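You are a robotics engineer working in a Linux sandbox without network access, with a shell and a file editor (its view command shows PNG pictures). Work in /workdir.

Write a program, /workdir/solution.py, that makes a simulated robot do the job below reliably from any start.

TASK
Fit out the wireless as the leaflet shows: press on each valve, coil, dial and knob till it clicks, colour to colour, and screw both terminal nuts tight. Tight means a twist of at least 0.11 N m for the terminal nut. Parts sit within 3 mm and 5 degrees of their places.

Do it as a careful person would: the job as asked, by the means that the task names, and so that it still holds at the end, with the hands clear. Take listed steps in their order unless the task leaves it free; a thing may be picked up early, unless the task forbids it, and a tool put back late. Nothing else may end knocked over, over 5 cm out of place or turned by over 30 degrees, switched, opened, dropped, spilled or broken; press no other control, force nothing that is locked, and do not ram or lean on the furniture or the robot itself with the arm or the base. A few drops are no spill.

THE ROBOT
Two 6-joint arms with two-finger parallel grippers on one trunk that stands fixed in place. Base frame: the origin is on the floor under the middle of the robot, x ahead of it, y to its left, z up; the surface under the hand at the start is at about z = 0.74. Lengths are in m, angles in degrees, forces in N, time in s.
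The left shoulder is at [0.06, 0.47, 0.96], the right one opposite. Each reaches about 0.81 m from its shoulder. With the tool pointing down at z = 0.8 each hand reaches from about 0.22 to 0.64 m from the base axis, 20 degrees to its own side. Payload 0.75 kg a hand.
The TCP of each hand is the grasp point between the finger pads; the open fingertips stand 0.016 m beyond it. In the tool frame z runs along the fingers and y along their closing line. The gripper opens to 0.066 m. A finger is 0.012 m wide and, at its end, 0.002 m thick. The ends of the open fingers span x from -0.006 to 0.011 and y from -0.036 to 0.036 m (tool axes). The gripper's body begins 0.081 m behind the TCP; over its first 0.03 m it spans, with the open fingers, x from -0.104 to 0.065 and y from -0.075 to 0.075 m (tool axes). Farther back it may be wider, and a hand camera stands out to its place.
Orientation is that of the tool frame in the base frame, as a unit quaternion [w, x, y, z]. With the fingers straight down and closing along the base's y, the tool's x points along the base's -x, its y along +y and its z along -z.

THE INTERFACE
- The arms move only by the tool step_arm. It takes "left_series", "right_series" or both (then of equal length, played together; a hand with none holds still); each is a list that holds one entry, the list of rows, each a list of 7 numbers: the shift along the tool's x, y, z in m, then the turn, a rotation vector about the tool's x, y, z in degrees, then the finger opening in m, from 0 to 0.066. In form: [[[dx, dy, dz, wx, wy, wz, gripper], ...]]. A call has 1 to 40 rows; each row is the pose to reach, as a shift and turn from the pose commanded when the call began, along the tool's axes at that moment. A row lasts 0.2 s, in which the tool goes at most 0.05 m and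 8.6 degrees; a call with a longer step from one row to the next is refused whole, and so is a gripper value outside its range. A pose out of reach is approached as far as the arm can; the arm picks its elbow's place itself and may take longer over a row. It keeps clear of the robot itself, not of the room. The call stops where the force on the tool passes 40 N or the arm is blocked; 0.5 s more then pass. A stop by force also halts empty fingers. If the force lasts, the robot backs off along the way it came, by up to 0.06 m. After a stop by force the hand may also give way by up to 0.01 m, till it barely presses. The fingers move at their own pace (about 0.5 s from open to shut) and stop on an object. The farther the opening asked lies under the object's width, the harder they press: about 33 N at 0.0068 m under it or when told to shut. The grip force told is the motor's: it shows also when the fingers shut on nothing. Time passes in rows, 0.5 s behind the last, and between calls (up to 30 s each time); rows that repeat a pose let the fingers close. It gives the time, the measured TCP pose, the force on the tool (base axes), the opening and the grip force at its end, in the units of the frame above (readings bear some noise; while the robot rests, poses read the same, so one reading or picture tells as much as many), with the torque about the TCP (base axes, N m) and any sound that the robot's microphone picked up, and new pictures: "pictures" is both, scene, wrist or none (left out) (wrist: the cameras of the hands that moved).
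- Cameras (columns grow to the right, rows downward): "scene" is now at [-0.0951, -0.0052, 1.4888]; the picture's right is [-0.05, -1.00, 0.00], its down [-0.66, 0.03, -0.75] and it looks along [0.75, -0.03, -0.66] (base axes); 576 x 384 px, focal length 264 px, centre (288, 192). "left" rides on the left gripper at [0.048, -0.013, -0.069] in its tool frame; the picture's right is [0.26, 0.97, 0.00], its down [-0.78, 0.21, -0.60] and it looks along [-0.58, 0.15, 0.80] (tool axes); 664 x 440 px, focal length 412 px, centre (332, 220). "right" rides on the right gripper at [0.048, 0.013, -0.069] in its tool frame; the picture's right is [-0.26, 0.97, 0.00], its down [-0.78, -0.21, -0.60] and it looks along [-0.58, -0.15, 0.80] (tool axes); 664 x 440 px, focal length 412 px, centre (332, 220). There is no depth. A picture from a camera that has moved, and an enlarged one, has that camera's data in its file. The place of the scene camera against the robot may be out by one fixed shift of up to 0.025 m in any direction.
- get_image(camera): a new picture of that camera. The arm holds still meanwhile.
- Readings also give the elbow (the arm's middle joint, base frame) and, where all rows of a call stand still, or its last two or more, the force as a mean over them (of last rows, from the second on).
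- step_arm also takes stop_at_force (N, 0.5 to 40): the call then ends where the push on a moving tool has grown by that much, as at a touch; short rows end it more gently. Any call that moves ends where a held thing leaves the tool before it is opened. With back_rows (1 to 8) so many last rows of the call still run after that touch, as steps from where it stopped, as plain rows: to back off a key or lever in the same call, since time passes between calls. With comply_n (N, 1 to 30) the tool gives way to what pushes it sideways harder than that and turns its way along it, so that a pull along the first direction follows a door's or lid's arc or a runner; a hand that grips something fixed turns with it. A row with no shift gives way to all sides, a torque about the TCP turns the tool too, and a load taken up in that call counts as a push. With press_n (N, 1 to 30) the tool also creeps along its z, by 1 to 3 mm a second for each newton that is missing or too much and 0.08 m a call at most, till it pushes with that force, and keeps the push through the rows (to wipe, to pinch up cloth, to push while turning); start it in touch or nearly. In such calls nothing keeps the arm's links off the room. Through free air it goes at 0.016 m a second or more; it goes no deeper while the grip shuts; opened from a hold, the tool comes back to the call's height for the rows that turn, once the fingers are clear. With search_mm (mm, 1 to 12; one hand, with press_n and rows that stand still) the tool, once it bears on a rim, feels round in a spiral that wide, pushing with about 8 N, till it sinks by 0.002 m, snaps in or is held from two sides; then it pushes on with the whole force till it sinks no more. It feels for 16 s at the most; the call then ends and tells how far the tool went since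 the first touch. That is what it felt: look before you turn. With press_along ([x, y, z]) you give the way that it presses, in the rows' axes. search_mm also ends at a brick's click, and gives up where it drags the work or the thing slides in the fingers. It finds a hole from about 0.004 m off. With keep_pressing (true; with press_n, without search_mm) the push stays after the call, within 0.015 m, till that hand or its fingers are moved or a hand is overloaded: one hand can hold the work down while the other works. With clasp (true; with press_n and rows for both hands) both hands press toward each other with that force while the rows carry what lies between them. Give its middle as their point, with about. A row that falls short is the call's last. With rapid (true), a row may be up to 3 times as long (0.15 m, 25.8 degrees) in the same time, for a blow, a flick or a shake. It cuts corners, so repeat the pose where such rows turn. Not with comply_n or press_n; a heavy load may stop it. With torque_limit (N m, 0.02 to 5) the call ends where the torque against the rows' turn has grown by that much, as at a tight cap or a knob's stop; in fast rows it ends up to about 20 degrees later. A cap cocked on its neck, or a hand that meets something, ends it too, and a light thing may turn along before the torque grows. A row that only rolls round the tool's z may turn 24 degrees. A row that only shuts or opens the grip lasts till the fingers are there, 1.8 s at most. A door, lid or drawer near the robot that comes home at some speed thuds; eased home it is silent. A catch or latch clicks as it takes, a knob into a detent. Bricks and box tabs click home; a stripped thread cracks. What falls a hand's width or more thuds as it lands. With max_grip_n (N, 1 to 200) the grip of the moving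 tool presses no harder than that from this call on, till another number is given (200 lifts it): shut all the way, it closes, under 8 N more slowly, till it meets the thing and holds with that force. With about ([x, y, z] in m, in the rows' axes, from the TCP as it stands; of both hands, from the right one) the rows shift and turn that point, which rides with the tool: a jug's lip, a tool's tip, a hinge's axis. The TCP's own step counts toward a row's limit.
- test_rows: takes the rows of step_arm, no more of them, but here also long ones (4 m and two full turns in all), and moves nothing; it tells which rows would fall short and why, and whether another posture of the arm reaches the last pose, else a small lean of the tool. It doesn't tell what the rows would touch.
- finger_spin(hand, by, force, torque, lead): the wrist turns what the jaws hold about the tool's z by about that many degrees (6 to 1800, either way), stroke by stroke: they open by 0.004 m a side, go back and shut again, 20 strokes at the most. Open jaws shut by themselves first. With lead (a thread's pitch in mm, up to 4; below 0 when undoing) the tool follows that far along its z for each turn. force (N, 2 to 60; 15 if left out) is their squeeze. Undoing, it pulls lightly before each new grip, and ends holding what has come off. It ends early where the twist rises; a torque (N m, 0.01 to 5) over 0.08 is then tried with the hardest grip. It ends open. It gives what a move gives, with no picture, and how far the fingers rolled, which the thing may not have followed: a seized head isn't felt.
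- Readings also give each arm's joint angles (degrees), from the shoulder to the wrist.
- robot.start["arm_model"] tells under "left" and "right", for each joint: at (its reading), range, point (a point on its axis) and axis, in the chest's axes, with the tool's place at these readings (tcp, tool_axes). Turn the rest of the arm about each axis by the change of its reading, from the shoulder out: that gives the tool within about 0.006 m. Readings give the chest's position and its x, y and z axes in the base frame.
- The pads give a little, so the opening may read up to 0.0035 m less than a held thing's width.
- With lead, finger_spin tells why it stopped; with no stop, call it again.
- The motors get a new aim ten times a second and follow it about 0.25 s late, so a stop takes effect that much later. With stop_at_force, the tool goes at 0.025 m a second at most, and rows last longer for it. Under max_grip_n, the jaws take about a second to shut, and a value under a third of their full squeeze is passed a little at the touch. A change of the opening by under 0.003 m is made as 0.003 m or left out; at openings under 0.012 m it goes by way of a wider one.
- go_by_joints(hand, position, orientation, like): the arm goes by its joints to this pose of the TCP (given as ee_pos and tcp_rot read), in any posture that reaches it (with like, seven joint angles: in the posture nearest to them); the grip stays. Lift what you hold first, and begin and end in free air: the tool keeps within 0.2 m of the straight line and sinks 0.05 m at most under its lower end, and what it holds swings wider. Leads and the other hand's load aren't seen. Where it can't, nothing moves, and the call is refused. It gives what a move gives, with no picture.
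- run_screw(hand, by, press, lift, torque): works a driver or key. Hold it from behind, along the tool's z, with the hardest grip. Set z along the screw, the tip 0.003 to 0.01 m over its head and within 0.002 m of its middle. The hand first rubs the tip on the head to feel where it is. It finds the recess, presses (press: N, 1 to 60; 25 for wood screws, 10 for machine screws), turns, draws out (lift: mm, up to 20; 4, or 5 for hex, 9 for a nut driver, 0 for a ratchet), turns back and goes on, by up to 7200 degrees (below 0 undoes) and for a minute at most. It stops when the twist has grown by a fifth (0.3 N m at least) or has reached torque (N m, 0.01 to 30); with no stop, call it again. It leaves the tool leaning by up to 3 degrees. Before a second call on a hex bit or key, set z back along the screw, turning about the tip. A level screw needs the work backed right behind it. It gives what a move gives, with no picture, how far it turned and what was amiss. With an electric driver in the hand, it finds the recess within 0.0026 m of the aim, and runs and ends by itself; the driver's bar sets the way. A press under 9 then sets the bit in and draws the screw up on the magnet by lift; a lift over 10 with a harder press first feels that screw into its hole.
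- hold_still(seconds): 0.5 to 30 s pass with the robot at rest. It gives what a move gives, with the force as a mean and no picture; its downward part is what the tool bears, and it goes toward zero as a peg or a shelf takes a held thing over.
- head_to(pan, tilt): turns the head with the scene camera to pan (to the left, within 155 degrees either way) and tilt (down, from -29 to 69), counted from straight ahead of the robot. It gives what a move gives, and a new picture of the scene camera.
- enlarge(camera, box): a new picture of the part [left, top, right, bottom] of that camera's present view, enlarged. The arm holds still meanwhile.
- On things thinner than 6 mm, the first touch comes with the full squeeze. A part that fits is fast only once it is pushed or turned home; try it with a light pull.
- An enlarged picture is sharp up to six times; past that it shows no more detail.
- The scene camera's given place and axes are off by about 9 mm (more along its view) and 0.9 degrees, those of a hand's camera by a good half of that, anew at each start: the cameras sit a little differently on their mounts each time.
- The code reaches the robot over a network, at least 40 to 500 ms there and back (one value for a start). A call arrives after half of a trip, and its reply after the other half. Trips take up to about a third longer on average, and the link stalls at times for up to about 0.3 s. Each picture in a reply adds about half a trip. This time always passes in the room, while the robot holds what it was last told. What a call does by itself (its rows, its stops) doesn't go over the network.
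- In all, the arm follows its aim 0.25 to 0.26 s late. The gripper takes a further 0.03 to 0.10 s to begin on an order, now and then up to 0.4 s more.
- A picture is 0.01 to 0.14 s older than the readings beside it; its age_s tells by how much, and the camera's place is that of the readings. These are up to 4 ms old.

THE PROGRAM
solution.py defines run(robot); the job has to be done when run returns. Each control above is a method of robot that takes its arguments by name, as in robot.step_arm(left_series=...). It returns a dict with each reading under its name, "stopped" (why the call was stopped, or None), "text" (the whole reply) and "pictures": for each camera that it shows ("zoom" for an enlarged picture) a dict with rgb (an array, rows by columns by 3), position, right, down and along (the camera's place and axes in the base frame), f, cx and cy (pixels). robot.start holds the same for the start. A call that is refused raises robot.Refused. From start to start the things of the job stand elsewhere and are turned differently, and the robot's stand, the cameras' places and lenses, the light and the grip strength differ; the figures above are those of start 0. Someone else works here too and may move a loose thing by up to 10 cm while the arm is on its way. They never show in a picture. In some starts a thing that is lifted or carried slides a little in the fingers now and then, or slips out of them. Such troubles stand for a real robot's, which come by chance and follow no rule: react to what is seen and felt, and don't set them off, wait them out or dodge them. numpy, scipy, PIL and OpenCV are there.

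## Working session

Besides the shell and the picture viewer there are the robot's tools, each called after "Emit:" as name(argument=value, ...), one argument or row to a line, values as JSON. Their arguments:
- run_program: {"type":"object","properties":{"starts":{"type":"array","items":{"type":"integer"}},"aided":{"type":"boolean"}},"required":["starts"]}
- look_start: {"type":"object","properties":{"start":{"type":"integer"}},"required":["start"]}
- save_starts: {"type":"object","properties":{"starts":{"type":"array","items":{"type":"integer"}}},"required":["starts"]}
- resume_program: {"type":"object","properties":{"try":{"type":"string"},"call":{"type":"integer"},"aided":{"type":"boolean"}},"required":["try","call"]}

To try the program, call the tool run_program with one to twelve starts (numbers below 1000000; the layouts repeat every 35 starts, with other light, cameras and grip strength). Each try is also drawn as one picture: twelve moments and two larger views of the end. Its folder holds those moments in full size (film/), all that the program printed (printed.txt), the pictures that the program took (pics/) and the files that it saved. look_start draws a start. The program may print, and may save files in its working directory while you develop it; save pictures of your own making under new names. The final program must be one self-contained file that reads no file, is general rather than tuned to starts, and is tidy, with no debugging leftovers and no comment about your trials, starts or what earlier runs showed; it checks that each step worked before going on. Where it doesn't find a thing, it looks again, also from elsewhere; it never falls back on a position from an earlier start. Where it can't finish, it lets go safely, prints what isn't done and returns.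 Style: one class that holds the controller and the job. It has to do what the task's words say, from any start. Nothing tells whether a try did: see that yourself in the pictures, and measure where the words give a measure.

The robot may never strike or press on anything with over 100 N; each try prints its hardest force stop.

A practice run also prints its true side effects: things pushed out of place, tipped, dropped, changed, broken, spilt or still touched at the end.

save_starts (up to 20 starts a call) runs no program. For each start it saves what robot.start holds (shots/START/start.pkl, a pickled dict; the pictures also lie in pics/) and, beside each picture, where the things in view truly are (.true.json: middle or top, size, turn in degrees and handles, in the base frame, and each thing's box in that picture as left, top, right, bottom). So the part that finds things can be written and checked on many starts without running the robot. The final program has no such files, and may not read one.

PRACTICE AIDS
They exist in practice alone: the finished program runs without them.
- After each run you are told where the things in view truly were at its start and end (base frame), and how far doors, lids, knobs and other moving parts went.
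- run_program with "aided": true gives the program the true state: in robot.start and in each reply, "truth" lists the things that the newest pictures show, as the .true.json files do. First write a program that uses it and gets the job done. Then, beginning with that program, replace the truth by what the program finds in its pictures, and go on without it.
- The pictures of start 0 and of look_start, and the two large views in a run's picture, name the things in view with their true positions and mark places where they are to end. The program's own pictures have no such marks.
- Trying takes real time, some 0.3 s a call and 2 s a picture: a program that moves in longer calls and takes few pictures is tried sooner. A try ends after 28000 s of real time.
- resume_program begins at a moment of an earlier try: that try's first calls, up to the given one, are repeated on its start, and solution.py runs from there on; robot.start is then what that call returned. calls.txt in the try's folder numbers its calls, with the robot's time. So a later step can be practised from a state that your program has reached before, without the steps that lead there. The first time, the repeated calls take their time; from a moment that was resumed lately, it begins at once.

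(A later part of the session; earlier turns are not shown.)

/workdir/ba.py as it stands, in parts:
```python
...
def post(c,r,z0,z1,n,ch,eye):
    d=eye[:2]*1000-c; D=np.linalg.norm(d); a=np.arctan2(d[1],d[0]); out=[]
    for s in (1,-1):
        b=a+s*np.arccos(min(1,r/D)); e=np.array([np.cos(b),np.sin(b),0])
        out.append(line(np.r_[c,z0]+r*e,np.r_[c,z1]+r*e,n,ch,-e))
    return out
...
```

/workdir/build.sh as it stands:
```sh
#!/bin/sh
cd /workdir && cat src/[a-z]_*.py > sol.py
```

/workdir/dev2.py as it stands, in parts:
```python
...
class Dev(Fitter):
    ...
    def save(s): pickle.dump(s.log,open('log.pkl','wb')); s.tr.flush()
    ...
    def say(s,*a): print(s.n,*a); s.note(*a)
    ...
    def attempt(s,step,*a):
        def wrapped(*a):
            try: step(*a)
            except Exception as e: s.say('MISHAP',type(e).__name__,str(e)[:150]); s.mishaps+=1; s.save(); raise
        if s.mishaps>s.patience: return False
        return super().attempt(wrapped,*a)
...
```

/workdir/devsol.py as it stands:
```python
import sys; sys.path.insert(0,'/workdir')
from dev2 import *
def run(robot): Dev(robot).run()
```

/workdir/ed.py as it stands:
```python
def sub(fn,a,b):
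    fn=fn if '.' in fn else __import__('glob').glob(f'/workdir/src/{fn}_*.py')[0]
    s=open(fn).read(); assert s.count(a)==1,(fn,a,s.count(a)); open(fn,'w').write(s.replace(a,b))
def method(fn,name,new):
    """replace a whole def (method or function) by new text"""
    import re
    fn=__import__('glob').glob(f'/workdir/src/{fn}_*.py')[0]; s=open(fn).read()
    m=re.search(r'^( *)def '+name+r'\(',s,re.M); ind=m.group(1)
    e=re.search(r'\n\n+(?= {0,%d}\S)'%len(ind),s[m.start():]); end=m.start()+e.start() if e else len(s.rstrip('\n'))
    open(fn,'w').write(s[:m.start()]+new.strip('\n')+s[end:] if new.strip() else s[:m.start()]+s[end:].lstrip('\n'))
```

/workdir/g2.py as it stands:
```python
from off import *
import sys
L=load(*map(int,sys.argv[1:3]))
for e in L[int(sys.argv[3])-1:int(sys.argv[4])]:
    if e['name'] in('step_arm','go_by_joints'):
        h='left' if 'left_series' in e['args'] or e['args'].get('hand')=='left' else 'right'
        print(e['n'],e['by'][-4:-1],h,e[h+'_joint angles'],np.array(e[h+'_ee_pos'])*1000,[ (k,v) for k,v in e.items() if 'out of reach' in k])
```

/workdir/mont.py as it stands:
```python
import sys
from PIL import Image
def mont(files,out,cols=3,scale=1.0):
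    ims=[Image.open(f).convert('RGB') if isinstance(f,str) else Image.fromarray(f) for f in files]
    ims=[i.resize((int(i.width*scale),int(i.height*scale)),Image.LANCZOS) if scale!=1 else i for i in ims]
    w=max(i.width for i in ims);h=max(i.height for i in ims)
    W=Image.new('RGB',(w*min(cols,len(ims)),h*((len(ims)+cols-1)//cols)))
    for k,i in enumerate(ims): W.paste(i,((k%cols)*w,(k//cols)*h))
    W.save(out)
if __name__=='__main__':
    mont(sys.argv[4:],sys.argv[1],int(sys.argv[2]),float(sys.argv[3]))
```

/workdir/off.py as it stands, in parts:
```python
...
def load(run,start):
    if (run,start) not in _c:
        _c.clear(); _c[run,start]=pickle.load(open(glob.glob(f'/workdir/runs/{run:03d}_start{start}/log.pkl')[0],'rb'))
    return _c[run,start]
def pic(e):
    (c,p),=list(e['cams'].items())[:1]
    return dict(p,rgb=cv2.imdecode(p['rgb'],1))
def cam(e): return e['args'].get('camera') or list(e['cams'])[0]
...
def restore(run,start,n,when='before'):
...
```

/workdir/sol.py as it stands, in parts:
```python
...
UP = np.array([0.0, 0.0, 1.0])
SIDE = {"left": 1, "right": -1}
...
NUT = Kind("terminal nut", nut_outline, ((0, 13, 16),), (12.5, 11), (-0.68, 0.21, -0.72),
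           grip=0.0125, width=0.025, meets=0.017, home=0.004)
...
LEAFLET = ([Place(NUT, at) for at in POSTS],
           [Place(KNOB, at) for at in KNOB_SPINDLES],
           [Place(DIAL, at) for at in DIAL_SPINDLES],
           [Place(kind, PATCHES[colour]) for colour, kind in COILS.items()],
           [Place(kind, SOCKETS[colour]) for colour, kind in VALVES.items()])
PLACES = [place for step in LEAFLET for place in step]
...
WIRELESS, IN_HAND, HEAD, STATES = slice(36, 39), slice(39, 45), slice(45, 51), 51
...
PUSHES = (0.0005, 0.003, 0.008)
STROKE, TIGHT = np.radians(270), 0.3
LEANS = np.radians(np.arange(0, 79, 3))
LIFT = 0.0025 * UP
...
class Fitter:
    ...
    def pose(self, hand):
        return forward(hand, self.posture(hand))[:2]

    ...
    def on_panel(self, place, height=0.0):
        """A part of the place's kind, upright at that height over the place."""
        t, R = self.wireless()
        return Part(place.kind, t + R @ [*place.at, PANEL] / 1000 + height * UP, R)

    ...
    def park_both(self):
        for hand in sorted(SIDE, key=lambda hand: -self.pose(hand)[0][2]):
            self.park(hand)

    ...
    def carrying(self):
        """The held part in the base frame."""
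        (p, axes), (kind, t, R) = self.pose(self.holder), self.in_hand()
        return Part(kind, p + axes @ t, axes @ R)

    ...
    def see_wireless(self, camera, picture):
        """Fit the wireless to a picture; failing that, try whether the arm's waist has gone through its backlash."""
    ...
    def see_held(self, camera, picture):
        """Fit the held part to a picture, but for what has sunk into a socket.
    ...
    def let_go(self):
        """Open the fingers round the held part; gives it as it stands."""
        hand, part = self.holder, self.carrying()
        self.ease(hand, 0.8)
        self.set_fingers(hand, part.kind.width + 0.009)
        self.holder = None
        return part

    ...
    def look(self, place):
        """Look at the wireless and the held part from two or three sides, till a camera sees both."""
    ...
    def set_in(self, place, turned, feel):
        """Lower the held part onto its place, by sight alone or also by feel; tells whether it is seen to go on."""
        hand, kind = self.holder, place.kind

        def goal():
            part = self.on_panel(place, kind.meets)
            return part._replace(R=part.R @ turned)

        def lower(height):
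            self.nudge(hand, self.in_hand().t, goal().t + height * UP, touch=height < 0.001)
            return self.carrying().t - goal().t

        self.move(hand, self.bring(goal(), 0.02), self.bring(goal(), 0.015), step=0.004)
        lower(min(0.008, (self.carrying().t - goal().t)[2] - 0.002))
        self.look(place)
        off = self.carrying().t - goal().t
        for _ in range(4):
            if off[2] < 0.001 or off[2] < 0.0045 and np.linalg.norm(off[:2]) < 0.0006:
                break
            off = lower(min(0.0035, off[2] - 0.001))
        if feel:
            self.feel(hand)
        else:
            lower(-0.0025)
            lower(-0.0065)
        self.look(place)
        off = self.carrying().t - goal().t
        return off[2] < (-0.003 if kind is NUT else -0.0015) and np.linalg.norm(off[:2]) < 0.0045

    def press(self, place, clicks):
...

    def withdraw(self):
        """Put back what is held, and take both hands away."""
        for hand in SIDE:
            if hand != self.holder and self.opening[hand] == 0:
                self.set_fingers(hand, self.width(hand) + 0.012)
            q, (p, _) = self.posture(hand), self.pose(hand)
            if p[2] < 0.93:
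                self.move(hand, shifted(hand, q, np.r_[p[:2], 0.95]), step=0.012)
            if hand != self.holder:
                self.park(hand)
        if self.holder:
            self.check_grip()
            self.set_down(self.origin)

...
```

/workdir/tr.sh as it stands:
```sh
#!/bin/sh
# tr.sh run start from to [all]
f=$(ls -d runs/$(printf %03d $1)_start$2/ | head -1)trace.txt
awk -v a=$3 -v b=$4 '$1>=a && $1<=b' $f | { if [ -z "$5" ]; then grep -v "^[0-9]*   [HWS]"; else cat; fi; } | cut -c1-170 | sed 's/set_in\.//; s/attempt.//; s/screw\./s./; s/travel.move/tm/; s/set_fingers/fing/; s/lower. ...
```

```bash
cd /workdir && for f in runs/0{49,51}_start*/trace.txt; do awk -v f=$(echo $f | sed 's/.*start//; s/\/.*//') '/off \[/{match($0,/off \[[^]]*\]/); last=substr($0,RSTART,RLENGTH)} /LOOK/{look=$0} /SETIN terminal_nut/{print f, $4,$5, last, look}' $f; done | sed 's/  */ /g; s/\[ /[/g' | cut -c1-140
```

```text
125 sight False off [1. -1.4 16.6] 56 LOOK [0.6 -0.9 17. ] tilt 2.6 true [1. -1.3 16. ] tilt 3
125 sight True off [-0.4 0.3 9.8] 70 LOOK [-0.1 -0. 10.3] tilt 0.7 true [0. -0.3 10. ] tilt 0
125 sight False off [0.7 0.7 16.7] 193 LOOK [0.7 0.7 17. ] tilt 0.5 true [0.3 1.5 17. ] tilt 0
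125 sight True off [0. 0.6 10.4] 204 LOOK [-0.3 0.7 10.2] tilt 1.5 true [-0.7 0.5 10. ] tilt 0
129 sight False off [0.6 -1.1 16.8] 56 LOOK [-0.1 -0.5 16.7] tilt 1.5 true [0.2 -0.8 15. ] tilt 3
129 sight False off [2.3 -4. 17.1] 70 LOOK [2.2 -4.1 17.3] tilt 3.1 true [2.2 -3.8 16. ] tilt 3
129 feel False off [1.6 -4.6 17.1] 79 LOOK [0.9 -4.3 17.1] tilt 0.7 true [1.2 -3.8 17. ] tilt 1
129 sight False off [2.1 -1.9 17.5] 92 LOOK [1.8 -2. 17.6] tilt 1.1 true [3.2 -2.8 17. ] tilt 1
129 feel True off [-1.2 0.2 8.7] 103 LOOK [-0.6 0.5 10.4] tilt 0.7 true [-0. -0. 10.] tilt 0
129 sight True off [0.1 -0.2 10.4] 228 LOOK [-0.1 -0.1 10.5] tilt 1.2 true [0.8 -1. 10. ] tilt 0
134 sight True off [-0.2 -0.2 10.2] 54 LOOK [-0.1 0.2 10.3] tilt 0.4 true [-0.5 -0.3 10. ] tilt 0
134 sight True off [-0.5 0.5 10.3] 140 LOOK [-0.1 0.2 10.3] tilt 0.6 true [-0.5 0.5 10. ] tilt 0
136 sight True off [-0. -0.3 11.8] 55 LOOK [-0.5 -0. 12.2] tilt 1.2 true [-0.1 -0.6 11. ] tilt 2
136 sight False off [2.6 3.7 16.5] 212 LOOK [2.2 3.1 17.3] tilt 2.4 true [2.8 3. 16. ] tilt 2
136 sight True off [-0.1 0.3 9.9] 224 LOOK [0.2 0.1 9.9] tilt 0.5 true [-0.2 -0. 10. ] tilt 0
137 sight True off [0.3 -0.3 12.3] 54 LOOK [-0. -0.2 13.2] tilt 1.6 true [1.2 -0.8 12. ] tilt 2
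137 sight True off [-0.5 0.3 10.4] 198 LOOK [-0.4 -0.1 10.3] tilt 0.3 true [0.6 -0.5 10. ] tilt 0
138 sight True off [0.2 0.1 10.1] 80 LOOK [-0.1 0.4 10.3] tilt 0.2 true [-0.2 -0.1 10. ] tilt 0
139 sight True off [-1.3 -0.1 10.6] 57 LOOK [-0.5 0.3 10.5] tilt 0.4 true [-0.1 0.4 10. ] tilt 0
139 sight False off [0.8 0.4 15.7] 174 LOOK [0.8 0.1 15.8] tilt 2.8 true [-0.2 -0. 11. ] tilt 4
139 sight True off [0.4 -0.1 11.2] 186 LOOK [0.6 -0.1 11.4] tilt 1.7 true [-0.2 -0. 11. ] tilt 2
140 sight True off [-0.2 0.2 10.1] 59 LOOK [-0.3 0.4 10.4] tilt 1.0 true [0.3 -0.6 10. ] tilt 0
140 sight True off [0.9 1.2 10.5] 220 LOOK [-0.3 0.5 10.9] tilt 1.3 true [-0.5 0.5 10. ] tilt 0
141 sight False off [0.5 -0.7 16. ] 67 LOOK [0.3 -0.7 16.7] tilt 0.7 true [0.2 -1.9 16. ] tilt 2
141 sight False off [0.7 -1.1 16.3] 79 LOOK [0.7 -0.7 16.5] tilt 2.3 true [1.2 -1.9 16. ] tilt 3
141 feel False off [0.9 -2.3 16.3] 86 LOOK [1. -2.6 16.9] tilt 1.5 true [1.2 -3.9 17. ] tilt 1
141 sight True off [-0.1 0.1 10. ] 100 LOOK [-0.1 0.2 10. ] tilt 0.6 true [0.2 -0.9 10. ] tilt 0
141 sight True off [0.2 0.2 11.1] 219 LOOK [0. 0.2 11.1] tilt 0.7 true [-0.1 0.9 11. ] tilt 2
142 sight True off [0.1 -0.2 11.4] 55 LOOK [-0.3 0.1 10.7] tilt 1.2 true [0.7 -0.3 10. ] tilt 0
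142 sight True off [-0.3 -0. 10. ] 157 LOOK [-0.4 0.2 10.4] tilt 0.4 true [0.9 -0.5 10. ] tilt 0
143 sight False off [1.1 -1.1 16.6] 57 LOOK [0.5 -0.7 16.9] tilt 2.1 true [0.8 -0.9 16. ] tilt 3
143 sight True off [-0. -0. 10.7] 68 LOOK [-0.6 0.5 10.8] tilt 0.8 true [-0.2 0.1 10. ] tilt 0
143 sight True off [1.6 1.5 11.7] 188 LOOK [-0.7 0.1 11.8] tilt 5.6 true [-0.1 -0. 10. ] tilt 5
144 sight False off [0.4 -1.1 16.7] 57 LOOK [0.4 -1. 16.6] tilt 2.1 true [0.7 -0.5 16. ] tilt 3
144 sight False off [4.4 -1.5 17.1] 71 LOOK [4.3 -1.2 17.1] tilt 1.9 true [4.7 -1.5 16. ] tilt 3
144 feel False off [-1.6 -5.7 17.1] 82 LOOK [-2.7 -4.9 17.2] tilt 1.8 true [-2.3 -5.5 16. ] tilt 2
144 sight True off [-0.1 -0.5 12.4] 97 LOOK [-0.1 -0.4 12.7] tilt 0.4 true [-0.3 -0.5 12. ] tilt 1
144 sight True off [-0.6 0.1 10.5] 243 LOOK [-0.4 -0.1 10.8] tilt 0.9 true [-0.4 0.4 10. ] tilt 0
145 sight True off [0. -0.4 11.9] 104 LOOK [0. -0.2 11.7] tilt 1.6 true [0.2 0.2 11. ] tilt 2
145 sight True off [-0.1 0.2 10.9] 250 LOOK [0.1 0.1 11.7] tilt 0.9 true [-0.4 0.5 11. ] tilt 1
146 sight True off [-0.1 0.2 11.7] 54 LOOK [-0.3 -0.5 10.6] tilt 0.3 true [0.1 0.2 10. ] tilt 0
146 sight False off [3.1 1.2 16.6] 178 LOOK [2.8 1.7 17.1] tilt 0.9 true [3.5 1.3 17. ] tilt 1
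146 sight True off [0.1 -0.1 9.1] 191 LOOK [-0.2 0.1 10. ] tilt 0.0 true [1.5 0.3 10. ] tilt 0
147 sight False off [0.3 0.2 11.8] 86 LOOK [-0.3 0.3 15.7] tilt 7.7 true [0.2 0.2 9. ] tilt 7
147 sight True off [-0.3 0.2 10.4] 97 LOOK [0.2 0.4 10.9] tilt 1.7 true [0.2 0.2 10. ] tilt 1
147 sight True off [-0.3 0.3 11.5] 215 LOOK [-0.3 0.4 11.4] tilt 0.7 true [-0.4 0.5 11. ] tilt 1
148 sight True off [0.2 0.2 10.8] 56 LOOK [-0.2 0.2 10.4] tilt 0.3 true [1.1 -1.2 10. ] tilt 0
148 sight True off [-0.5 -0.4 10.3] 196 LOOK [-0.4 -0.1 10.5] tilt 0.4 true [1. -1.3 10. ] tilt 0
149 sight False off [1.2 -2.8 16.7] 57 LOOK [1. -2.9 17.3] tilt 0.3 true [0.9 -3.1 17. ] tilt 1
149 sight True off [0.3 -0.2 10. ] 67 LOOK [-0.3 -0. 10.2] tilt 0.2 true [-0.1 -0.1 10. ] tilt 0
149 sight False off [1. -1.2 16.8] 165 LOOK [0.5 -0.9 17. ] tilt 0.9 true [0.6 -0.7 16. ] tilt 1
149 sight True off [0. -0.2 10.2] 177 LOOK [-0.5 -0. 10.1] tilt 0.3 true [-0.4 0.3 10. ] tilt 0
150 sight False off [2.4 -1.9 15.4] 53 LOOK [0.9 -1. 16.1] tilt 6.2 true [1.7 -2. 11. ] tilt 14
150 sight True off [-0.7 0.3 10.7] 67 LOOK [-0. -0.1 11.3] tilt 1.1 true [0.7 0. 10. ] tilt 5
150 sight True off [-0.4 0. 10.1] 189 LOOK [0.1 0.3 10.1] tilt 0.7 true [0.4 -0.1 10. ] tilt 0
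151 sight False off [1. -0.7 16.3] 55 LOOK [0.2 -0.1 16.7] tilt 1.3 true [0.5 0.4 16. ] tilt 2
151 sight True off [-0.3 -0.1 9.8] 66 LOOK [-0.1 0. 10.1] tilt 0.4 true [-0.5 0.4 10. ] tilt 0
151 sight True off [-0. -0.4 10.2] 189 LOOK [0. -0.2 10.3] tilt 0.9 true [-0.1 -0.1 10. ] tilt 0
152 sight True off [0.4 -0.2 13.6] 56 LOOK [0.5 -0.2 13.4] tilt 0.9 true [0.7 -1.3 13. ] tilt 2
152 sight True off [0.3 0.5 11.3] 160 LOOK [0.1 0.2 11.3] tilt 0.5 true [-0.1 -0.5 11. ] tilt 1
153 sight False off [0.8 -1.5 16.3] 63 LOOK [0.2 -0. 16.4] tilt 6.0 true [0.3 -0.6 15. ] tilt 5
153 sight False off [0.3 -2. 16.6] 74 LOOK [-0.3 -2. 16.9] tilt 1.0 true [-0.7 -1.6 17. ] tilt 1
153 feel False off [2.6 -2.2 3.4] 84 LOOK [9.9 -11.2 0.7] tilt 3.2 true [-0.7 -0.6 10. ] tilt 0
154 sight True off [-0.2 0. 10.8] 80 LOOK [-0.7 0. 11.2] tilt 0.7 true [-0.1 0.6 10. ] tilt 0
154 sight True off [-0.2 0.2 10.6] 187 LOOK [-0.4 -0. 10.7] tilt 1.0 true [0.1 0.7 10. ] tilt 0
155 sight False off [1.1 -2.5 17.1] 53 LOOK [0.7 -2.3 17.2] tilt 0.3 true [1.1 -1.8 17. ] tilt 1
155 sight True off [-0.4 0.6 10.7] 63 LOOK [-0.2 0.2 10.3] tilt 0.6 true [0.4 0.5 10. ] tilt 0
155 sight False off [3. -0.6 17.2] 176 LOOK [3. -0.6 16.2] tilt 1.0 true [4. -0.1 17. ] tilt 0
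155 sight False off [2.4 -0. 15.6] 188 LOOK [3.2 0.4 17.5] tilt 0.2 true [4. 0.9 17. ] tilt 1
155 feel True off [0.7 0.6 10.7] 198 LOOK [-0.6 -0. 11.5] tilt 5.7 true [1. -0.1 9. ] tilt 6
156 sight True off [0.3 -0.2 11.4] 62 LOOK [-0.3 0. 11.4] tilt 0.9 true [0.4 -0.1 11. ] tilt 2
156 sight True off [-0.6 -0.1 10.7] 176 LOOK [-0.4 0.1 10.7] tilt 1.0 true [-0.4 0.5 10. ] tilt 0
```

```bash
cd /workdir && cat off.py; cat m4.py | head -40
```

```text
import pickle,glob,cv2,time
from sol import *
import sol
from mont import mont
np.set_printoptions(precision=1,suppress=True,linewidth=200)
KINDS={p.kind.name:p.kind for p in PLACES}
KINDS|={k.name+'#%d'%i:f for k in FALLS for i,f in enumerate(FALLS[k])}
_c={}
def load(run,start):
    if (run,start) not in _c:
        _c.clear(); _c[run,start]=pickle.load(open(glob.glob(f'/workdir/runs/{run:03d}_start{start}/log.pkl')[0],'rb'))
    return _c[run,start]
def pic(e):
    (c,p),=list(e['cams'].items())[:1]
    return dict(p,rgb=cv2.imdecode(p['rgb'],1))
def cam(e): return e['args'].get('camera') or list(e['cams'])[0]
class R0: pass
def restore(run,start,n,when='before'):
    L=load(run,start); r=R0()
    r.start=dict([e for e in L[:n] if 'left_ee_pos' in e][-1],pictures=pickle.load(open(f'/workdir/shots/{start%35}/start.pkl','rb'))['pictures'])
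    f=Fitter(r); s=L[n-1][when]
    for k in ('state','doubt','mount','aim','astray','opening','last_seen','holder'): setattr(f,k,pickle.loads(pickle.dumps(s[k])))
    P=lambda p:Part(KINDS[p[0]],*p[1:])
    f.held=s['held'] and P(s['held']); f.loose=[P(p) for p in s['loose']]; f.fitted=[PLACES[i] for i in s['fitted']]
    if s.get('head'): f.head=View(None,*s['head'][:2],s['head'][-1],0,{})
    return f
def truth(run,start,n=10**6):
    T={}
    for e in load(run,start)[:n]:
        if e.get('truth'): T=e['truth']
    return T
def kind_of(t):
    for k in KINDS:
        if k in t['name']: return KINDS[k]
def draw(view,outline,t,R,s=1,crop=None,col=(0,255,255),im=None):
    if im is None: im=cv2.resize((255*(np.nan_to_num(view.rgb).clip(0,255)/255)**0.75).astype(np.uint8),None,fx=s,fy=s,interpolation=cv2.INTER_CUBIC)
    px=edges_in(view,outline,t,R)[1]
    for u in px: cv2.circle(im,tuple(int(a) for a in np.round(((u+.5)*s-.5)*8)),7,col,-1,cv2.LINE_AA,3)
    if crop:
        c=(project(view,t) if not len(px) else (px.min(0)+px.max(0))/2)*s; im=cv2.getRectSubPix(im,(crop,crop),(float(round(c[0])),float(round(c[1]))))
    return im
from off import *
import sys
run,st=int(sys.argv[1]),int(sys.argv[2]); L=load(run,st); ims=[]
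for n in map(int,sys.argv[3:]):
    e=L[n-1]; f=restore(run,st,n); f.state=L[n]['before']['state']; v=f.view(cam(e),pic(e)); c=f.carrying()
    im=draw(v,partial(wireless_outline,pillars=f.hidden_by_parts()),*f.wireless(),col=(255,0,255))
    ims.append(cv2.resize(draw(v,c.kind.outline,c.t,c.R,im=im),(664,440)))
cv2.imwrite('v/a.png',np.vstack([np.hstack(ims[k:k+2]) for k in range(0,len(ims),2)])[...,::-1])
```

```bash
cd /workdir && cat > m5.py <<'E'
from off import *
L=load(51,153)
f=restore(51,153,83); place=PLACES[0]
place=min(PLACES,key=lambda p:np.linalg.norm(f.on_panel(p).t-f.carrying().t))
slid=0.01-(f.carrying().t-f.on_panel(place).t)[2]
f.state[IN_HAND][:3]+=slid*UP@f.pose('left')[1]
for n in (83,84):
    e=L[n-1]; c=cam(e); p=pic(e)
    w=f.see_wireless(c,p); h=f.see_held(c,p)
    print(c,w and w.agree,h and h.agree,(f.carrying().t-f.on_panel(place).t)*1000)
E
python3 m5.py
```

```text
left 0.5601872930652501 None [ 1.6 -2.1 10.3]
right 0.7357576857330169 0.7465130309744408 [-0.3 -0.1 10.2]
```

```bash
cd /workdir && cat > e3.py <<'E'
from ed import *
sub('d','STROKE, TIGHT = np.radians(270), 0.3\n','STROKE, TIGHT, THREAD = np.radians(270), 0.3, 0.01\n')
sub('h','''            lower(-0.0065)
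        self.look(place)
''','''            lower(-0.0065)
        slid = (self.on_panel(place, THREAD if kind is NUT else kind.home).t - self.carrying().t)[2]
        self.state[IN_HAND][:3] += max(slid, 0) * UP @ self.pose(hand)[1]
        self.look(place)
''')
sub('h','''        """Lower the held part onto its place, by sight alone or also by feel; tells whether it is seen to go on."""
''','''        """Lower the held part onto its place, by sight alone or also by feel; tells whether it is seen to go on.

        Where the hand sinks deeper than the part can go, the part has slid in the fingers.
        """
''')
sub('h','''    def withdraw(self):
        """Put back what is held, and take both hands away."""
        for hand in SIDE:
''','''    def leave_stuck(self):
        """Let go of a part that is stuck on a place; a nut that sticks has caught on the thread of its post."""
        for place in PLACES:
            if self.holder and np.linalg.norm(self.carrying().t - self.on_panel(place, THREAD).t) < 0.025:
                if self.let_go().kind is place.kind is NUT and place not in self.fitted:
                    self.fitted.append(place)

    def withdraw(self):
        """Put back what is held, and take both hands away."""
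        if self.reply.get("stopped"):
            self.leave_stuck()
        for hand in SIDE:
''')
E
python3 e3.py && ./build.sh && awk 'length>120' src/*.py; python3 -c "
import pickle;s=pickle.load(open('shots/0/start.pkl','rb'));print(s.keys())"; ./tr.sh 51 147 75 100 all
```

```text
dict_keys(['stopped', 'text', 't', 'left_ee_pos', 'left_tcp_rot', 'left_ft_force', 'left_wrist_torque', 'left_gripper_width', 'left_finger_force', 'left_joint angles', 'left_elbow', 'right_ee_pos', 'right_tcp_rot', 'right_ft_force', 'right_wrist_torque', 'right_gripper_width', 'right_finger_force', 'right_joint angles', 'right_elbow', 'chest position', 'chest axes', 'head pan, tilt', 'pictures', 'arm_model'])
75 W right 0.76/143 [-0.4 -0.8 0.2] [-0. 0.2 -0.1]
75 H right 0.75/102 [-0.1 -0.1 0.2] [-0.2 -0.2 0. ]
76 W left 0.72/224 [-2.4 -1.9 -1.4] [-0.2 0.3 -0.3]
76 H left 0.75/42 [-5.6 7.8 3.6] [-5.1 -1.3 0.1]
76 LOOK [0.6 -2. 40.4] tilt 0.4 true [1.2 -0.8 40. ] tilt 0
77 r finish.move 3 F [-0.7 -0.3 4.6] Tz 0.06 w 0.0248 off [-0.9 0.4 29.1] tilt 0.1 
78 r finish.ln 3 F [-13.4 -9.1 0.3] Tz 0.03 w 0.0248 off [-1.4 0.4 26.5] tilt 0.5 
79 W right 0.71/128 [0. 0.2 0.2] [0. 0. 0.]
79 H right 0.75/102 [0.2 0.1 -0.1] [0.3 -0.1 -0. ]
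80 W left 0.72/226 [0.4 -0.7 -0.1] [-0.2 -0. 0.1]
80 H left 0.77/39 [-4.8 6.5 3.5] [-3.6 0. 0.1]
80 LOOK [-1.4 0.3 26.3] tilt 0.5 true [-0.8 1.2 26. ] tilt 1
81 r finish.ln 4 F [-3.9 -2.1 4. ] Tz 0.01 w 0.0248 off [-0.2 1.4 20.7] tilt 0.2 
82 r finish.ln 2 F [4. 3.2 2.4] Tz 0.03 w 0.0248 off [0.1 0.5 20.5] tilt 0.3 
83 r finish.ln 5 F [0.3 0.8 7.4] Tz 0.05 w 0.0248 off [0.5 0.6 16.7] tilt 0.2 
84 r finish.ln 3 F [1.4 1.6 4.9] Tz 0.0 w 0.0245 off [0.3 0.2 11.8] tilt 0.2 
85 W right 0.73/101 [-0.8 -1.4 -3.8] [-0.3 -0.1 0.1]
85 H right 0.79/102 [-0.1 -0. 0. ] [-0.2 0.2 0. ]
86 W left 0.73/214 [0. -0.3 -0.2] [-0.1 -0. -0. ]
86 H left NONE
86 LOOK [-0.3 0.3 15.7] tilt 7.7 true [0.2 0.2 9. ] tilt 7
86 SETIN terminal_nut sight False
87 l finish.watch.park.tm 13 F [9.5 -1.1 0.5] Tz 0.03 w 0.066 
88 l finish.watch.tm 18 F [-15.7 7.1 -0.3] Tz 0.15 w 0.066 
89 r finish.move 13 F [1.4 1.4 4.4] Tz 0.03 w 0.0245 off [0.9 0.5 31.5] tilt 0.0 
90 r finish.ln 4 F [1.6 2.3 4.1] Tz 0.03 w 0.0245 off [-0.3 -0.2 24.5] tilt 0.0 
91 W right 0.72/120 [1.2 0.5 2.8] [0.2 -0.1 -0.2]
91 H right 0.80/102 [0. 0. 0.] [0.1 -0. 0. ]
92 W left 0.76/102 [-3. 2.5 -2.4] [0.5 0.5 0. ]
92 H left 0.69/70 [-0.1 2.8 1. ] [-0.3 -1.7 -0.1]
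92 LOOK [-0.7 -0.3 20.4] tilt 2.6 true [-1.8 -0.8 19. ] tilt 2
93 r finish.ln 3 F [-11.5 -7.8 2.2] Tz 0.03 w 0.0245 off [-0.5 -0.1 18.9] tilt 2.1 
94 r finish.ln 3 F [-10.5 -7. 1.7] Tz 0.06 w 0.0245 off [-0.5 0. 15. ] tilt 1.8 
95 r finish.ln 3 F [-9.9 -6.6 3.6] Tz 0.05 w 0.0245 off [-0.3 0.2 10.4] tilt 1.6 
96 W right 0.71/98 [-0.2 0.1 -0.5] [0.2 -0. 0. ]
96 H right 0.79/102 [-0.3 -0.3 0.5] [0.1 0. 0. ]
97 W left 0.77/95 [0.1 0.1 0. ] [-0. 0. -0.]
97 H left 0.71/73 [-0.5 7.1 3. ] [0.8 -0.5 -0. ]
97 LOOK [0.2 0.4 10.9] tilt 1.7 true [0.2 0.2 10. ] tilt 1
97 SETIN terminal_nut sight True
98 r finish.let_go.ease 3 F [-1. -1.9 -2. ] Tz -0.03 w 0.0245 off [0.1 0.3 10.4] tilt 1.6 
99 r finish.let_go.fing 3 F [-0.9 -1. -1. ] Tz 0.02 w 0.0343 off [-0. 0.6 10.6] tilt 1.7 
99 FITTED terminal nut
100 l finish.park_both.park.tm 18 F [9. -2.2 0. ] Tz 0.04 w 0.066 
```

```bash
cd /workdir && cat > stuck.py <<'E'
from dev2 import *
class Stuck(Dev):
    denied=0
    def set_in(s,place,turned,feel):
        ok=super().set_in(place,turned,True)
        if ok and s.denied<1: s.denied+=1; s.say('DENIED'); return False
        return ok
    def run(s):
        for p in LEAFLET[0]: s.attempt(s.finish,p)
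        s.park_both(); s.say('END',len(s.fitted),len(s.tight)); s.save()
E
cat > solution.py <<'E'
import sys; sys.path.insert(0,'/workdir')
from stuck import *
def run(robot): Stuck(robot).run()
E
```

```text
(no output)
```

Emit:
run_program(
  starts=[153,157,158,159,160,161],
  aided=true,
)

```text
start 153: the program ran to its end; ended at 523 s after 270 calls; force stops 0; side effects: none; picture: runs/052_start153/film.png
truly, at the start (base frame, m): valve wireless middle [0.588, -0.033, 0.776], turned -101.0 degrees; red valve middle [0.555, -0.374, 0.784], turned -78.0 degrees; yellow valve middle [0.74, -0.283, 0.784], turned -89.0 degrees; green valve middle [0.585, -0.271, 0.784], turned -64.0 degrees; blue valve middle [0.669, -0.268, 0.784], turned -103.0 degrees; orange coil middle [0.691, 0.241, 0.777], turned -60.0 degrees; purple coil middle [0.675, 0.338, 0.77], turned -73.0 degrees; large brown dial middle [0.568, 0.235, 0.752], turned -79.0 degrees; large brown dial middle [0.464, 0.301, 0.752], turned -117.0 degrees; small cream knob middle [0.5, -0.279, 0.749], turned -78.0 degrees; small cream knob middle [0.389, -0.309, 0.749], turned -71.0 degrees; small cream knob middle [0.36, -0.392, 0.749], turned -69.0 degrees; small cream knob middle [0.451, 0.217, 0.749], turned -118.0 degrees; terminal nut middle [0.331, 0.221, 0.748], turned -85.0 degrees; terminal nut middle [0.356, 0.302, 0.748], turned -118.0 degrees
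truly, at the end (base frame, m): valve wireless middle [0.586, -0.034, 0.776], turned -101.0 degrees; red valve middle [0.555, -0.374, 0.784], turned -78.0 degrees; yellow valve middle [0.74, -0.283, 0.784], turned -89.0 degrees; green valve middle [0.585, -0.271, 0.784], turned -64.0 degrees; blue valve middle [0.669, -0.268, 0.784], turned -103.0 degrees; orange coil middle [0.691, 0.241, 0.777], turned -60.0 degrees; purple coil middle [0.675, 0.338, 0.77], turned -73.0 degrees; large brown dial middle [0.568, 0.235, 0.752], turned -79.0 degrees; large brown dial middle [0.464, 0.301, 0.752], turned -117.0 degrees; small cream knob middle [0.5, -0.279, 0.749], turned -78.0 degrees; small cream knob middle [0.389, -0.309, 0.749], turned -71.0 degrees; small cream knob middle [0.36, -0.392, 0.749], turned -69.0 degrees; small cream knob middle [0.451, 0.217, 0.749], turned -118.0 degrees; terminal nut middle [0.516, -0.082, 0.808], turned -65.0 degrees; terminal nut middle [0.502, -0.156, 0.808], turned -177.0 degrees
61 DENIED
270 END 2 2

start 157: the program ran to its end; ended at 555 s after 308 calls; force stops 0; side effects: none; picture: runs/052_start157/film.png
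truly, at the start (base frame, m): valve wireless middle [0.547, -0.018, 0.776], turned -83.0 degrees; red valve middle [0.563, -0.398, 0.784], turned -99.0 degrees; yellow valve middle [0.686, -0.266, 0.784], turned -78.0 degrees; green valve middle [0.547, -0.29, 0.784], turned -113.0 degrees; blue valve middle [0.743, -0.337, 0.784], turned -77.0 degrees; orange coil middle [0.696, 0.227, 0.777], turned -127.0 degrees; purple coil middle [0.631, 0.293, 0.77], turned -76.0 degrees; large brown dial middle [0.604, 0.222, 0.752], turned -102.0 degrees; large brown dial middle [0.554, 0.342, 0.752], turned -60.0 degrees; small cream knob middle [0.372, -0.254, 0.749], turned -122.0 degrees; small cream knob middle [0.357, -0.387, 0.749], turned -51.0 degrees; small cream knob middle [0.334, 0.095, 0.749], turned -99.0 degrees; terminal nut middle [0.43, 0.283, 0.748], turned -56.0 degrees; terminal nut middle [0.345, 0.215, 0.748], turned -76.0 degrees
truly, at the end (base frame, m): valve wireless middle [0.547, -0.019, 0.776], turned -83.0 degrees; red valve middle [0.563, -0.398, 0.784], turned -99.0 degrees; yellow valve middle [0.686, -0.266, 0.784], turned -78.0 degrees; green valve middle [0.547, -0.29, 0.784], turned -113.0 degrees; blue valve middle [0.743, -0.337, 0.784], turned -77.0 degrees; orange coil middle [0.696, 0.227, 0.777], turned -127.0 degrees; purple coil middle [0.631, 0.293, 0.77], turned -76.0 degrees; large brown dial middle [0.604, 0.222, 0.752], turned -102.0 degrees; large brown dial middle [0.554, 0.342, 0.752], turned -60.0 degrees; small cream knob middle [0.604, -0.318, 0.749], turned -114.0 degrees; small cream knob middle [0.372, -0.254, 0.749], turned -122.0 degrees; small cream knob middle [0.357, -0.387, 0.749], turned -51.0 degrees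; small cream knob middle [0.334, 0.095, 0.749], turned -99.0 degrees; terminal nut middle [0.494, -0.086, 0.808], turned -88.0 degrees; terminal nut middle [0.502, -0.16, 0.808], turned -132.0 degrees
46 STOP ['pick_up', 'move', 'send'] stopped in row 4 (left hand): the held thing left the tool; the commanded pose is now the measured one
46 MISHAP RuntimeError the terminal nut has slipped out
Mishap: the terminal nut has slipped out.
89 DENIED
308 END 2 2

start 158: the program ran to its end; ended at 531 s after 233 calls; force stops 1, the hardest at 40 N; side effects: none; picture: runs/052_start158/film.png
truly, at the start (base frame, m): valve wireless middle [0.585, -0.009, 0.776], turned -84.0 degrees; red valve middle [0.545, -0.396, 0.784], turned -65.0 degrees; yellow valve middle [0.681, -0.311, 0.784], turned -108.0 degrees; green valve middle [0.563, -0.32, 0.784], turned -52.0 degrees; blue valve middle [0.624, -0.424, 0.784], turned -77.0 degrees; orange coil middle [0.644, 0.248, 0.777], turned -64.0 degrees; purple coil middle [0.65, 0.316, 0.77], turned -126.0 degrees; large brown dial middle [0.551, 0.23, 0.752], turned -98.0 degrees; large brown dial middle [0.516, 0.33, 0.752], turned -106.0 degrees; small cream knob middle [0.574, -0.252, 0.749], turned -119.0 degrees; small cream knob middle [0.465, -0.248, 0.749], turned -93.0 degrees; small cream knob middle [0.457, -0.345, 0.749], turned -67.0 degrees; small cream knob middle [0.427, 0.199, 0.749], turned -112.0 degrees; terminal nut middle [0.334, 0.145, 0.748], turned -123.0 degrees; terminal nut middle [0.434, 0.36, 0.748], turned -121.0 degrees
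truly, at the end (base frame, m): valve wireless middle [0.583, -0.009, 0.776], turned -84.0 degrees; red valve middle [0.545, -0.396, 0.784], turned -65.0 degrees; yellow valve middle [0.681, -0.311, 0.784], turned -108.0 degrees; green valve middle [0.563, -0.32, 0.784], turned -52.0 degrees; blue valve middle [0.624, -0.424, 0.784], turned -77.0 degrees; orange coil middle [0.644, 0.248, 0.777], turned -64.0 degrees; purple coil middle [0.65, 0.316, 0.77], turned -126.0 degrees; large brown dial middle [0.551, 0.23, 0.752], turned -98.0 degrees; large brown dial middle [0.516, 0.33, 0.752], turned -106.0 degrees; small cream knob middle [0.574, -0.252, 0.749], turned -119.0 degrees; small cream knob middle [0.465, -0.248, 0.749], turned -93.0 degrees; small cream knob middle [0.457, -0.345, 0.749], turned -67.0 degrees; small cream knob middle [0.427, 0.199, 0.749], turned -112.0 degrees; terminal nut middle [0.536, -0.149, 0.808], turned -157.0 degrees; terminal nut middle [0.529, -0.075, 0.808], turned -139.0 degrees
55 DENIED
58 STOP ['set_in', 'move', 'send'] stopped in row 9 (left hand): the force on the tool passed its limit at 40 N (the readings are from after the stop); the commanded pose is now the measured one
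58 MISHAP RuntimeError the left hand does not get where it is to go
Mishap: the left hand does not get where it is to go.
233 END 2 2

start 159: the program ran to its end; ended at 443 s after 231 calls; force stops 0; side effects: none; picture: runs/052_start159/film.png
truly, at the start (base frame, m): valve wireless middle [0.57, -0.036, 0.776], turned -74.0 degrees; red valve middle [0.569, -0.346, 0.784], turned -117.0 degrees; yellow valve middle [0.657, -0.307, 0.784], turned -96.0 degrees; green valve middle [0.574, -0.281, 0.784], turned -89.0 degrees; blue valve middle [0.765, -0.34, 0.784], turned -103.0 degrees; orange coil middle [0.661, 0.242, 0.777], turned -73.0 degrees; purple coil middle [0.726, 0.33, 0.77], turned -96.0 degrees; large brown dial middle [0.559, 0.222, 0.752], turned -68.0 degrees; large brown dial middle [0.598, 0.341, 0.752], turned -92.0 degrees; small cream knob middle [0.433, -0.3, 0.749], turned -73.0 degrees; small cream knob middle [0.489, -0.278, 0.749], turned -76.0 degrees; small cream knob middle [0.629, -0.432, 0.749], turned -101.0 degrees; small cream knob middle [0.468, 0.214, 0.749], turned -84.0 degrees; terminal nut middle [0.369, 0.176, 0.748], turned -123.0 degrees; terminal nut middle [0.46, 0.334, 0.748], turned -76.0 degrees
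truly, at the end (base frame, m): valve wireless middle [0.568, -0.037, 0.776], turned -75.0 degrees; red valve middle [0.569, -0.346, 0.784], turned -117.0 degrees; yellow valve middle [0.657, -0.307, 0.784], turned -96.0 degrees; green valve middle [0.574, -0.281, 0.784], turned -89.0 degrees; blue valve middle [0.765, -0.34, 0.784], turned -103.0 degrees; orange coil middle [0.661, 0.242, 0.777], turned -73.0 degrees; purple coil middle [0.726, 0.33, 0.77], turned -96.0 degrees; large brown dial middle [0.559, 0.222, 0.752], turned -68.0 degrees; large brown dial middle [0.598, 0.341, 0.752], turned -92.0 degrees; small cream knob middle [0.433, -0.3, 0.749], turned -73.0 degrees; small cream knob middle [0.489, -0.278, 0.749], turned -76.0 degrees; small cream knob middle [0.629, -0.432, 0.749], turned -101.0 degrees; small cream knob middle [0.468, 0.214, 0.749], turned -84.0 degrees; terminal nut middle [0.545, -0.183, 0.808], turned -178.0 degrees; terminal nut middle [0.526, -0.111, 0.808], turned 30.0 degrees
60 DENIED
231 END 2 2

start 160: the program ran to its end; ended at 446 s after 253 calls; force stops 0; side effects: none; picture: runs/052_start160/film.png
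truly, at the start (base frame, m): valve wireless middle [0.575, -0.033, 0.776], turned -94.0 degrees; red valve middle [0.574, -0.36, 0.784], turned -81.0 degrees; yellow valve middle [0.654, -0.271, 0.784], turned -93.0 degrees; green valve middle [0.573, -0.285, 0.784], turned -108.0 degrees; blue valve middle [0.701, -0.397, 0.784], turned -109.0 degrees; orange coil middle [0.635, 0.244, 0.777], turned -70.0 degrees; purple coil middle [0.74, 0.277, 0.77], turned -104.0 degrees; large brown dial middle [0.525, 0.211, 0.752], turned -99.0 degrees; large brown dial middle [0.586, 0.33, 0.752], turned -68.0 degrees; small cream knob middle [0.424, -0.3, 0.749], turned -94.0 degrees; small cream knob middle [0.5, -0.315, 0.749], turned -66.0 degrees; small cream knob middle [0.424, -0.392, 0.749], turned -76.0 degrees; small cream knob middle [0.38, 0.128, 0.749], turned -58.0 degrees; terminal nut middle [0.4, 0.251, 0.748], turned -118.0 degrees; terminal nut middle [0.47, 0.333, 0.748], turned -118.0 degrees
truly, at the end (base frame, m): valve wireless middle [0.57, -0.031, 0.776], turned -96.0 degrees; red valve middle [0.574, -0.36, 0.784], turned -81.0 degrees; yellow valve middle [0.654, -0.271, 0.784], turned -93.0 degrees; green valve middle [0.573, -0.285, 0.784], turned -108.0 degrees; blue valve middle [0.701, -0.397, 0.784], turned -109.0 degrees; orange coil middle [0.635, 0.244, 0.777], turned -70.0 degrees; purple coil middle [0.74, 0.277, 0.77], turned -104.0 degrees; large brown dial middle [0.525, 0.211, 0.752], turned -99.0 degrees; large brown dial middle [0.586, 0.33, 0.752], turned -68.0 degrees; small cream knob middle [0.424, -0.3, 0.749], turned -94.0 degrees; small cream knob middle [0.5, -0.315, 0.749], turned -66.0 degrees; small cream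 knob middle [0.424, -0.392, 0.749], turned -76.0 degrees; small cream knob middle [0.38, 0.128, 0.749], turned -58.0 degrees; terminal nut middle [0.497, -0.159, 0.808], turned -175.0 degrees; terminal nut middle [0.505, -0.084, 0.808], turned 7.0 degrees
52 DENIED
253 END 2 2

start 161: the program ran to its end; ended at 494 s after 276 calls; force stops 1, the hardest at 40 N; side effects: none; picture: runs/052_start161/film.png
truly, at the start (base frame, m): valve wireless middle [0.574, -0.044, 0.776], turned -79.0 degrees; red valve middle [0.564, -0.364, 0.784], turned -98.0 degrees; yellow valve middle [0.665, -0.312, 0.784], turned -58.0 degrees; green valve middle [0.602, -0.304, 0.784], turned -84.0 degrees; blue valve middle [0.676, -0.389, 0.784], turned -110.0 degrees; orange coil middle [0.654, 0.238, 0.777], turned -77.0 degrees; purple coil middle [0.666, 0.3, 0.77], turned -68.0 degrees; large brown dial middle [0.558, 0.23, 0.752], turned -88.0 degrees; large brown dial middle [0.591, 0.373, 0.752], turned -120.0 degrees; small cream knob middle [0.402, -0.156, 0.749], turned -63.0 degrees; small cream knob middle [0.456, -0.283, 0.749], turned -89.0 degrees; small cream knob middle [0.551, -0.449, 0.749], turned -61.0 degrees; small cream knob middle [0.353, 0.196, 0.749], turned -98.0 degrees; terminal nut middle [0.425, 0.286, 0.748], turned -125.0 degrees; terminal nut middle [0.407, 0.34, 0.748], turned -126.0 degrees
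truly, at the end (base frame, m): valve wireless middle [0.571, -0.049, 0.776], turned -78.0 degrees; red valve middle [0.564, -0.364, 0.784], turned -98.0 degrees; yellow valve middle [0.665, -0.312, 0.784], turned -58.0 degrees; green valve middle [0.602, -0.304, 0.784], turned -84.0 degrees; blue valve middle [0.676, -0.389, 0.784], turned -110.0 degrees; orange coil middle [0.654, 0.238, 0.777], turned -77.0 degrees; purple coil middle [0.666, 0.3, 0.77], turned -68.0 degrees; large brown dial middle [0.558, 0.23, 0.752], turned -88.0 degrees; large brown dial middle [0.591, 0.373, 0.752], turned -120.0 degrees; small cream knob middle [0.402, -0.156, 0.749], turned -63.0 degrees; small cream knob middle [0.456, -0.283, 0.749], turned -89.0 degrees; small cream knob middle [0.551, -0.449, 0.749], turned -61.0 degrees; small cream knob middle [0.353, 0.196, 0.749], turned -98.0 degrees; terminal nut middle [0.54, -0.193, 0.808], turned 120.0 degrees; terminal nut middle [0.525, -0.12, 0.808], turned 179.0 degrees
81 DENIED
94 STOP ['travel', 'move', 'send'] stopped in row 4 (right hand): the force on the tool passed its limit at 40 N (the readings are from after the stop); the commanded pose is now the measured one
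94 MISHAP RuntimeError the right hand does not get where it is to go
Mishap: the right hand does not get where it is to go.
253 NUT at 7.2 0.808
276 END 2 2
```

```bash
cd /workdir && ./tr.sh 52 161 70 112; python3 g2.py 52 161 92 96
```

```text
70 l finish.watch.tm 15 F [-9.1 8.8 1.2] Tz -0.07 w 0.0659 
72 LOOK [1.4 -2.8 41.4] tilt 0.3 true [2.4 -2.7 41. ] tilt 1
73 r finish.move 4 F [-0.7 -0.5 3.6] Tz 0.05 w 0.0246 off [-0.5 0.3 29.5] tilt 0.3 
74 r finish.ln 3 F [1.1 1.1 3.2] Tz -0.04 w 0.0246 off [0.4 0.9 24.4] tilt 0.2 
76 LOOK [0.9 1. 24.1] tilt 0.1 true [1.4 1.3 23. ] tilt 1
77 r finish.ln 3 F [6. 4.3 1.9] Tz -0.03 w 0.0246 off [-1.1 -0.8 18. ] tilt 0.1 
78 r finish.ln 3 F [-12.6 -9.7 1.5] Tz -0.04 w 0.0246 off [-0.8 -0.8 17.1] tilt 0.2 
79 r finish.feel 3 F [-4.5 9.2 14.1] Tz 0.0 w 0.0244 off [0.6 0.5 9.2] tilt 1.4 
81 LOOK [-0.6 0.6 11. ] tilt 0.8 true [0.4 0.3 10. ] tilt 0
81 SETIN terminal_nut feel True
81 DENIED
82 l finish.watch.park.tm 15 F [9.1 -2.2 1.1] Tz -0.02 w 0.0659 
83 l finish.watch.tm 19 F [-17.9 11.1 -1.4] Tz 0.08 w 0.0659 
84 r finish.move 10 F [17.3 18.9 -12.7] Tz 0.01 w 0.0244 off [-2.5 -4.5 11.7] tilt 2.1 
85 r finish.ln 7 F [6.1 9.1 -1.9] Tz -0.06 w 0.0244 off [-2.1 -4.2 11.6] tilt 1.2 
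87 LOOK [-0. -0.3 9.8] tilt 0.8 true [-0.8 1.2 10. ] tilt 0
88 r finish.feel 3 F [-21.9 -1.3 13.4] Tz -0.02 w 0.0242 off [4.2 3.1 6.1] tilt 3.6 
90 LOOK [-0.4 0.3 10.1] tilt 0.1 true [-0.8 1.2 10. ] tilt 0
90 SETIN terminal_nut feel True
91 r finish.let_go.ease 3 F [-4.9 5.8 -3.6] Tz -0.08 w 0.0242 off [-0.6 0.5 10.3] tilt 0.2 
92 r finish.let_go.fing 3 F [-8. 3.8 -5.5] Tz -0.11 w 0.0353 off [2.3 -3.9 10.6] tilt 0.4 
92 FITTED terminal nut
93 l finish.park_both.park.tm 18 F [8.6 -1.6 1.3] Tz -0.03 w 0.0659 
94 r finish.park_both.park.tm 15 F [-8.9 -5.7 -0.6] Tz 0.08 w 0.0342 
94 STOP ['travel', 'move', 'send'] stopped in row 4 (right hand): the force on the tool passed its limit at 40 N (the readings are from after the stop); the commanded pos
94 MISHAP RuntimeError the right hand does not get where it is to go
94 PREPARE again
95 r prepare.withdraw.move 10 F [0.6 0. -6.4] Tz 0.0 w 0.0342 
96 r prepare.withdraw.park.tm 12 F [9. 2.6 0.9] Tz -0.01 w 0.0342 
100 l prepare.survey.survey_views.tm 9 F [-11.2 0.7 -3.1] Tz -0.03 w 0.0659 
102 l prepare.survey.survey_views.park.tm 9 F [9.3 -1.3 1.8] Tz 0.02 w 0.0659 
103 r prepare.survey.survey_views.tm 9 F [-11.2 -1.5 -1.1] Tz 0.01 w 0.0659 
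105 r prepare.survey.survey_views.park.tm 9 F [9.8 1.4 1.3] Tz 0.0 w 0.0659 
105 missing []
106 r finish.s.tm 13 F [-17.9 -13.5 -1. ] Tz 0.0 w 0.044 
108 r finish.s.move 9 F [4. 3.3 4.3] Tz -0.03 w 0.044 
109 r finish.s.wind_back.fing 3 F [0.3 0.5 2.8] Tz 0.0 w 0.04 
110 r finish.s.wind_back.roll 6 F [-8.5 -5.8 0.6] Tz 0.03 w 0.04 
111 r finish.s.grip_nut.nudge 3 F [6.4 3.3 2.3] Tz 0.02 w 0.04 
112 r finish.s.grip_nut.ease 3 F [-9.5 -6.9 -1.4] Tz -0.02 w 0.04 
92 ['fit', 'let_go', 'set_fingers'] right [36.3, 41.7, 0.0, 75.2, 2.7, 40.5, -10.4] [ 530.4 -116.6  824.4] []
93 ['travel', 'move', 'send'] left [11.5, -16.6, 0.0, 119.1, -5.0, 71.2, 9.7] [ 344.   428.8 1002. ] []
94 ['travel', 'move', 'send'] right [36.3, 40.9, 0.0, 74.2, 2.2, 45.5, -10.5] [ 523.4 -122.3  831.8] []
95 ['withdraw', 'move', 'send'] right [36.1, 33.1, 0.0, 63.3, 2.0, 62.8, -10.3] [ 527.2 -121.4  958.1] []
96 ['travel', 'move', 'send'] right [12.0, -16.7, 0.0, 119.1, -2.5, 67.2, 9.3] [ 355.5 -415.4 1004.1] []
```

```bash
cd /workdir && cat > e3.py <<'E'
from ed import *
sub('h','''        lower(min(0.008, (self.carrying().t - goal().t)[2] - 0.002))
        self.look(place)
''','''        height = (self.carrying().t - goal().t)[2]
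        if kind is NUT and height < -0.002:
            return True
        lower(min(0.008, height - 0.002))
        self.look(place)
''')
sub('h','''        Where the hand sinks deeper than the part can go, the part has slid in the fingers.
''','''        A nut that does not come up for a new try has caught on its thread. Where the hand sinks deeper than the part
        can go, the part has slid in the fingers.
''')
E
python3 e3.py && ./build.sh && awk 'length>120' src/*.py; cp -r src src_053; cp devsol.py solution.py
```

```text
(no output)
```

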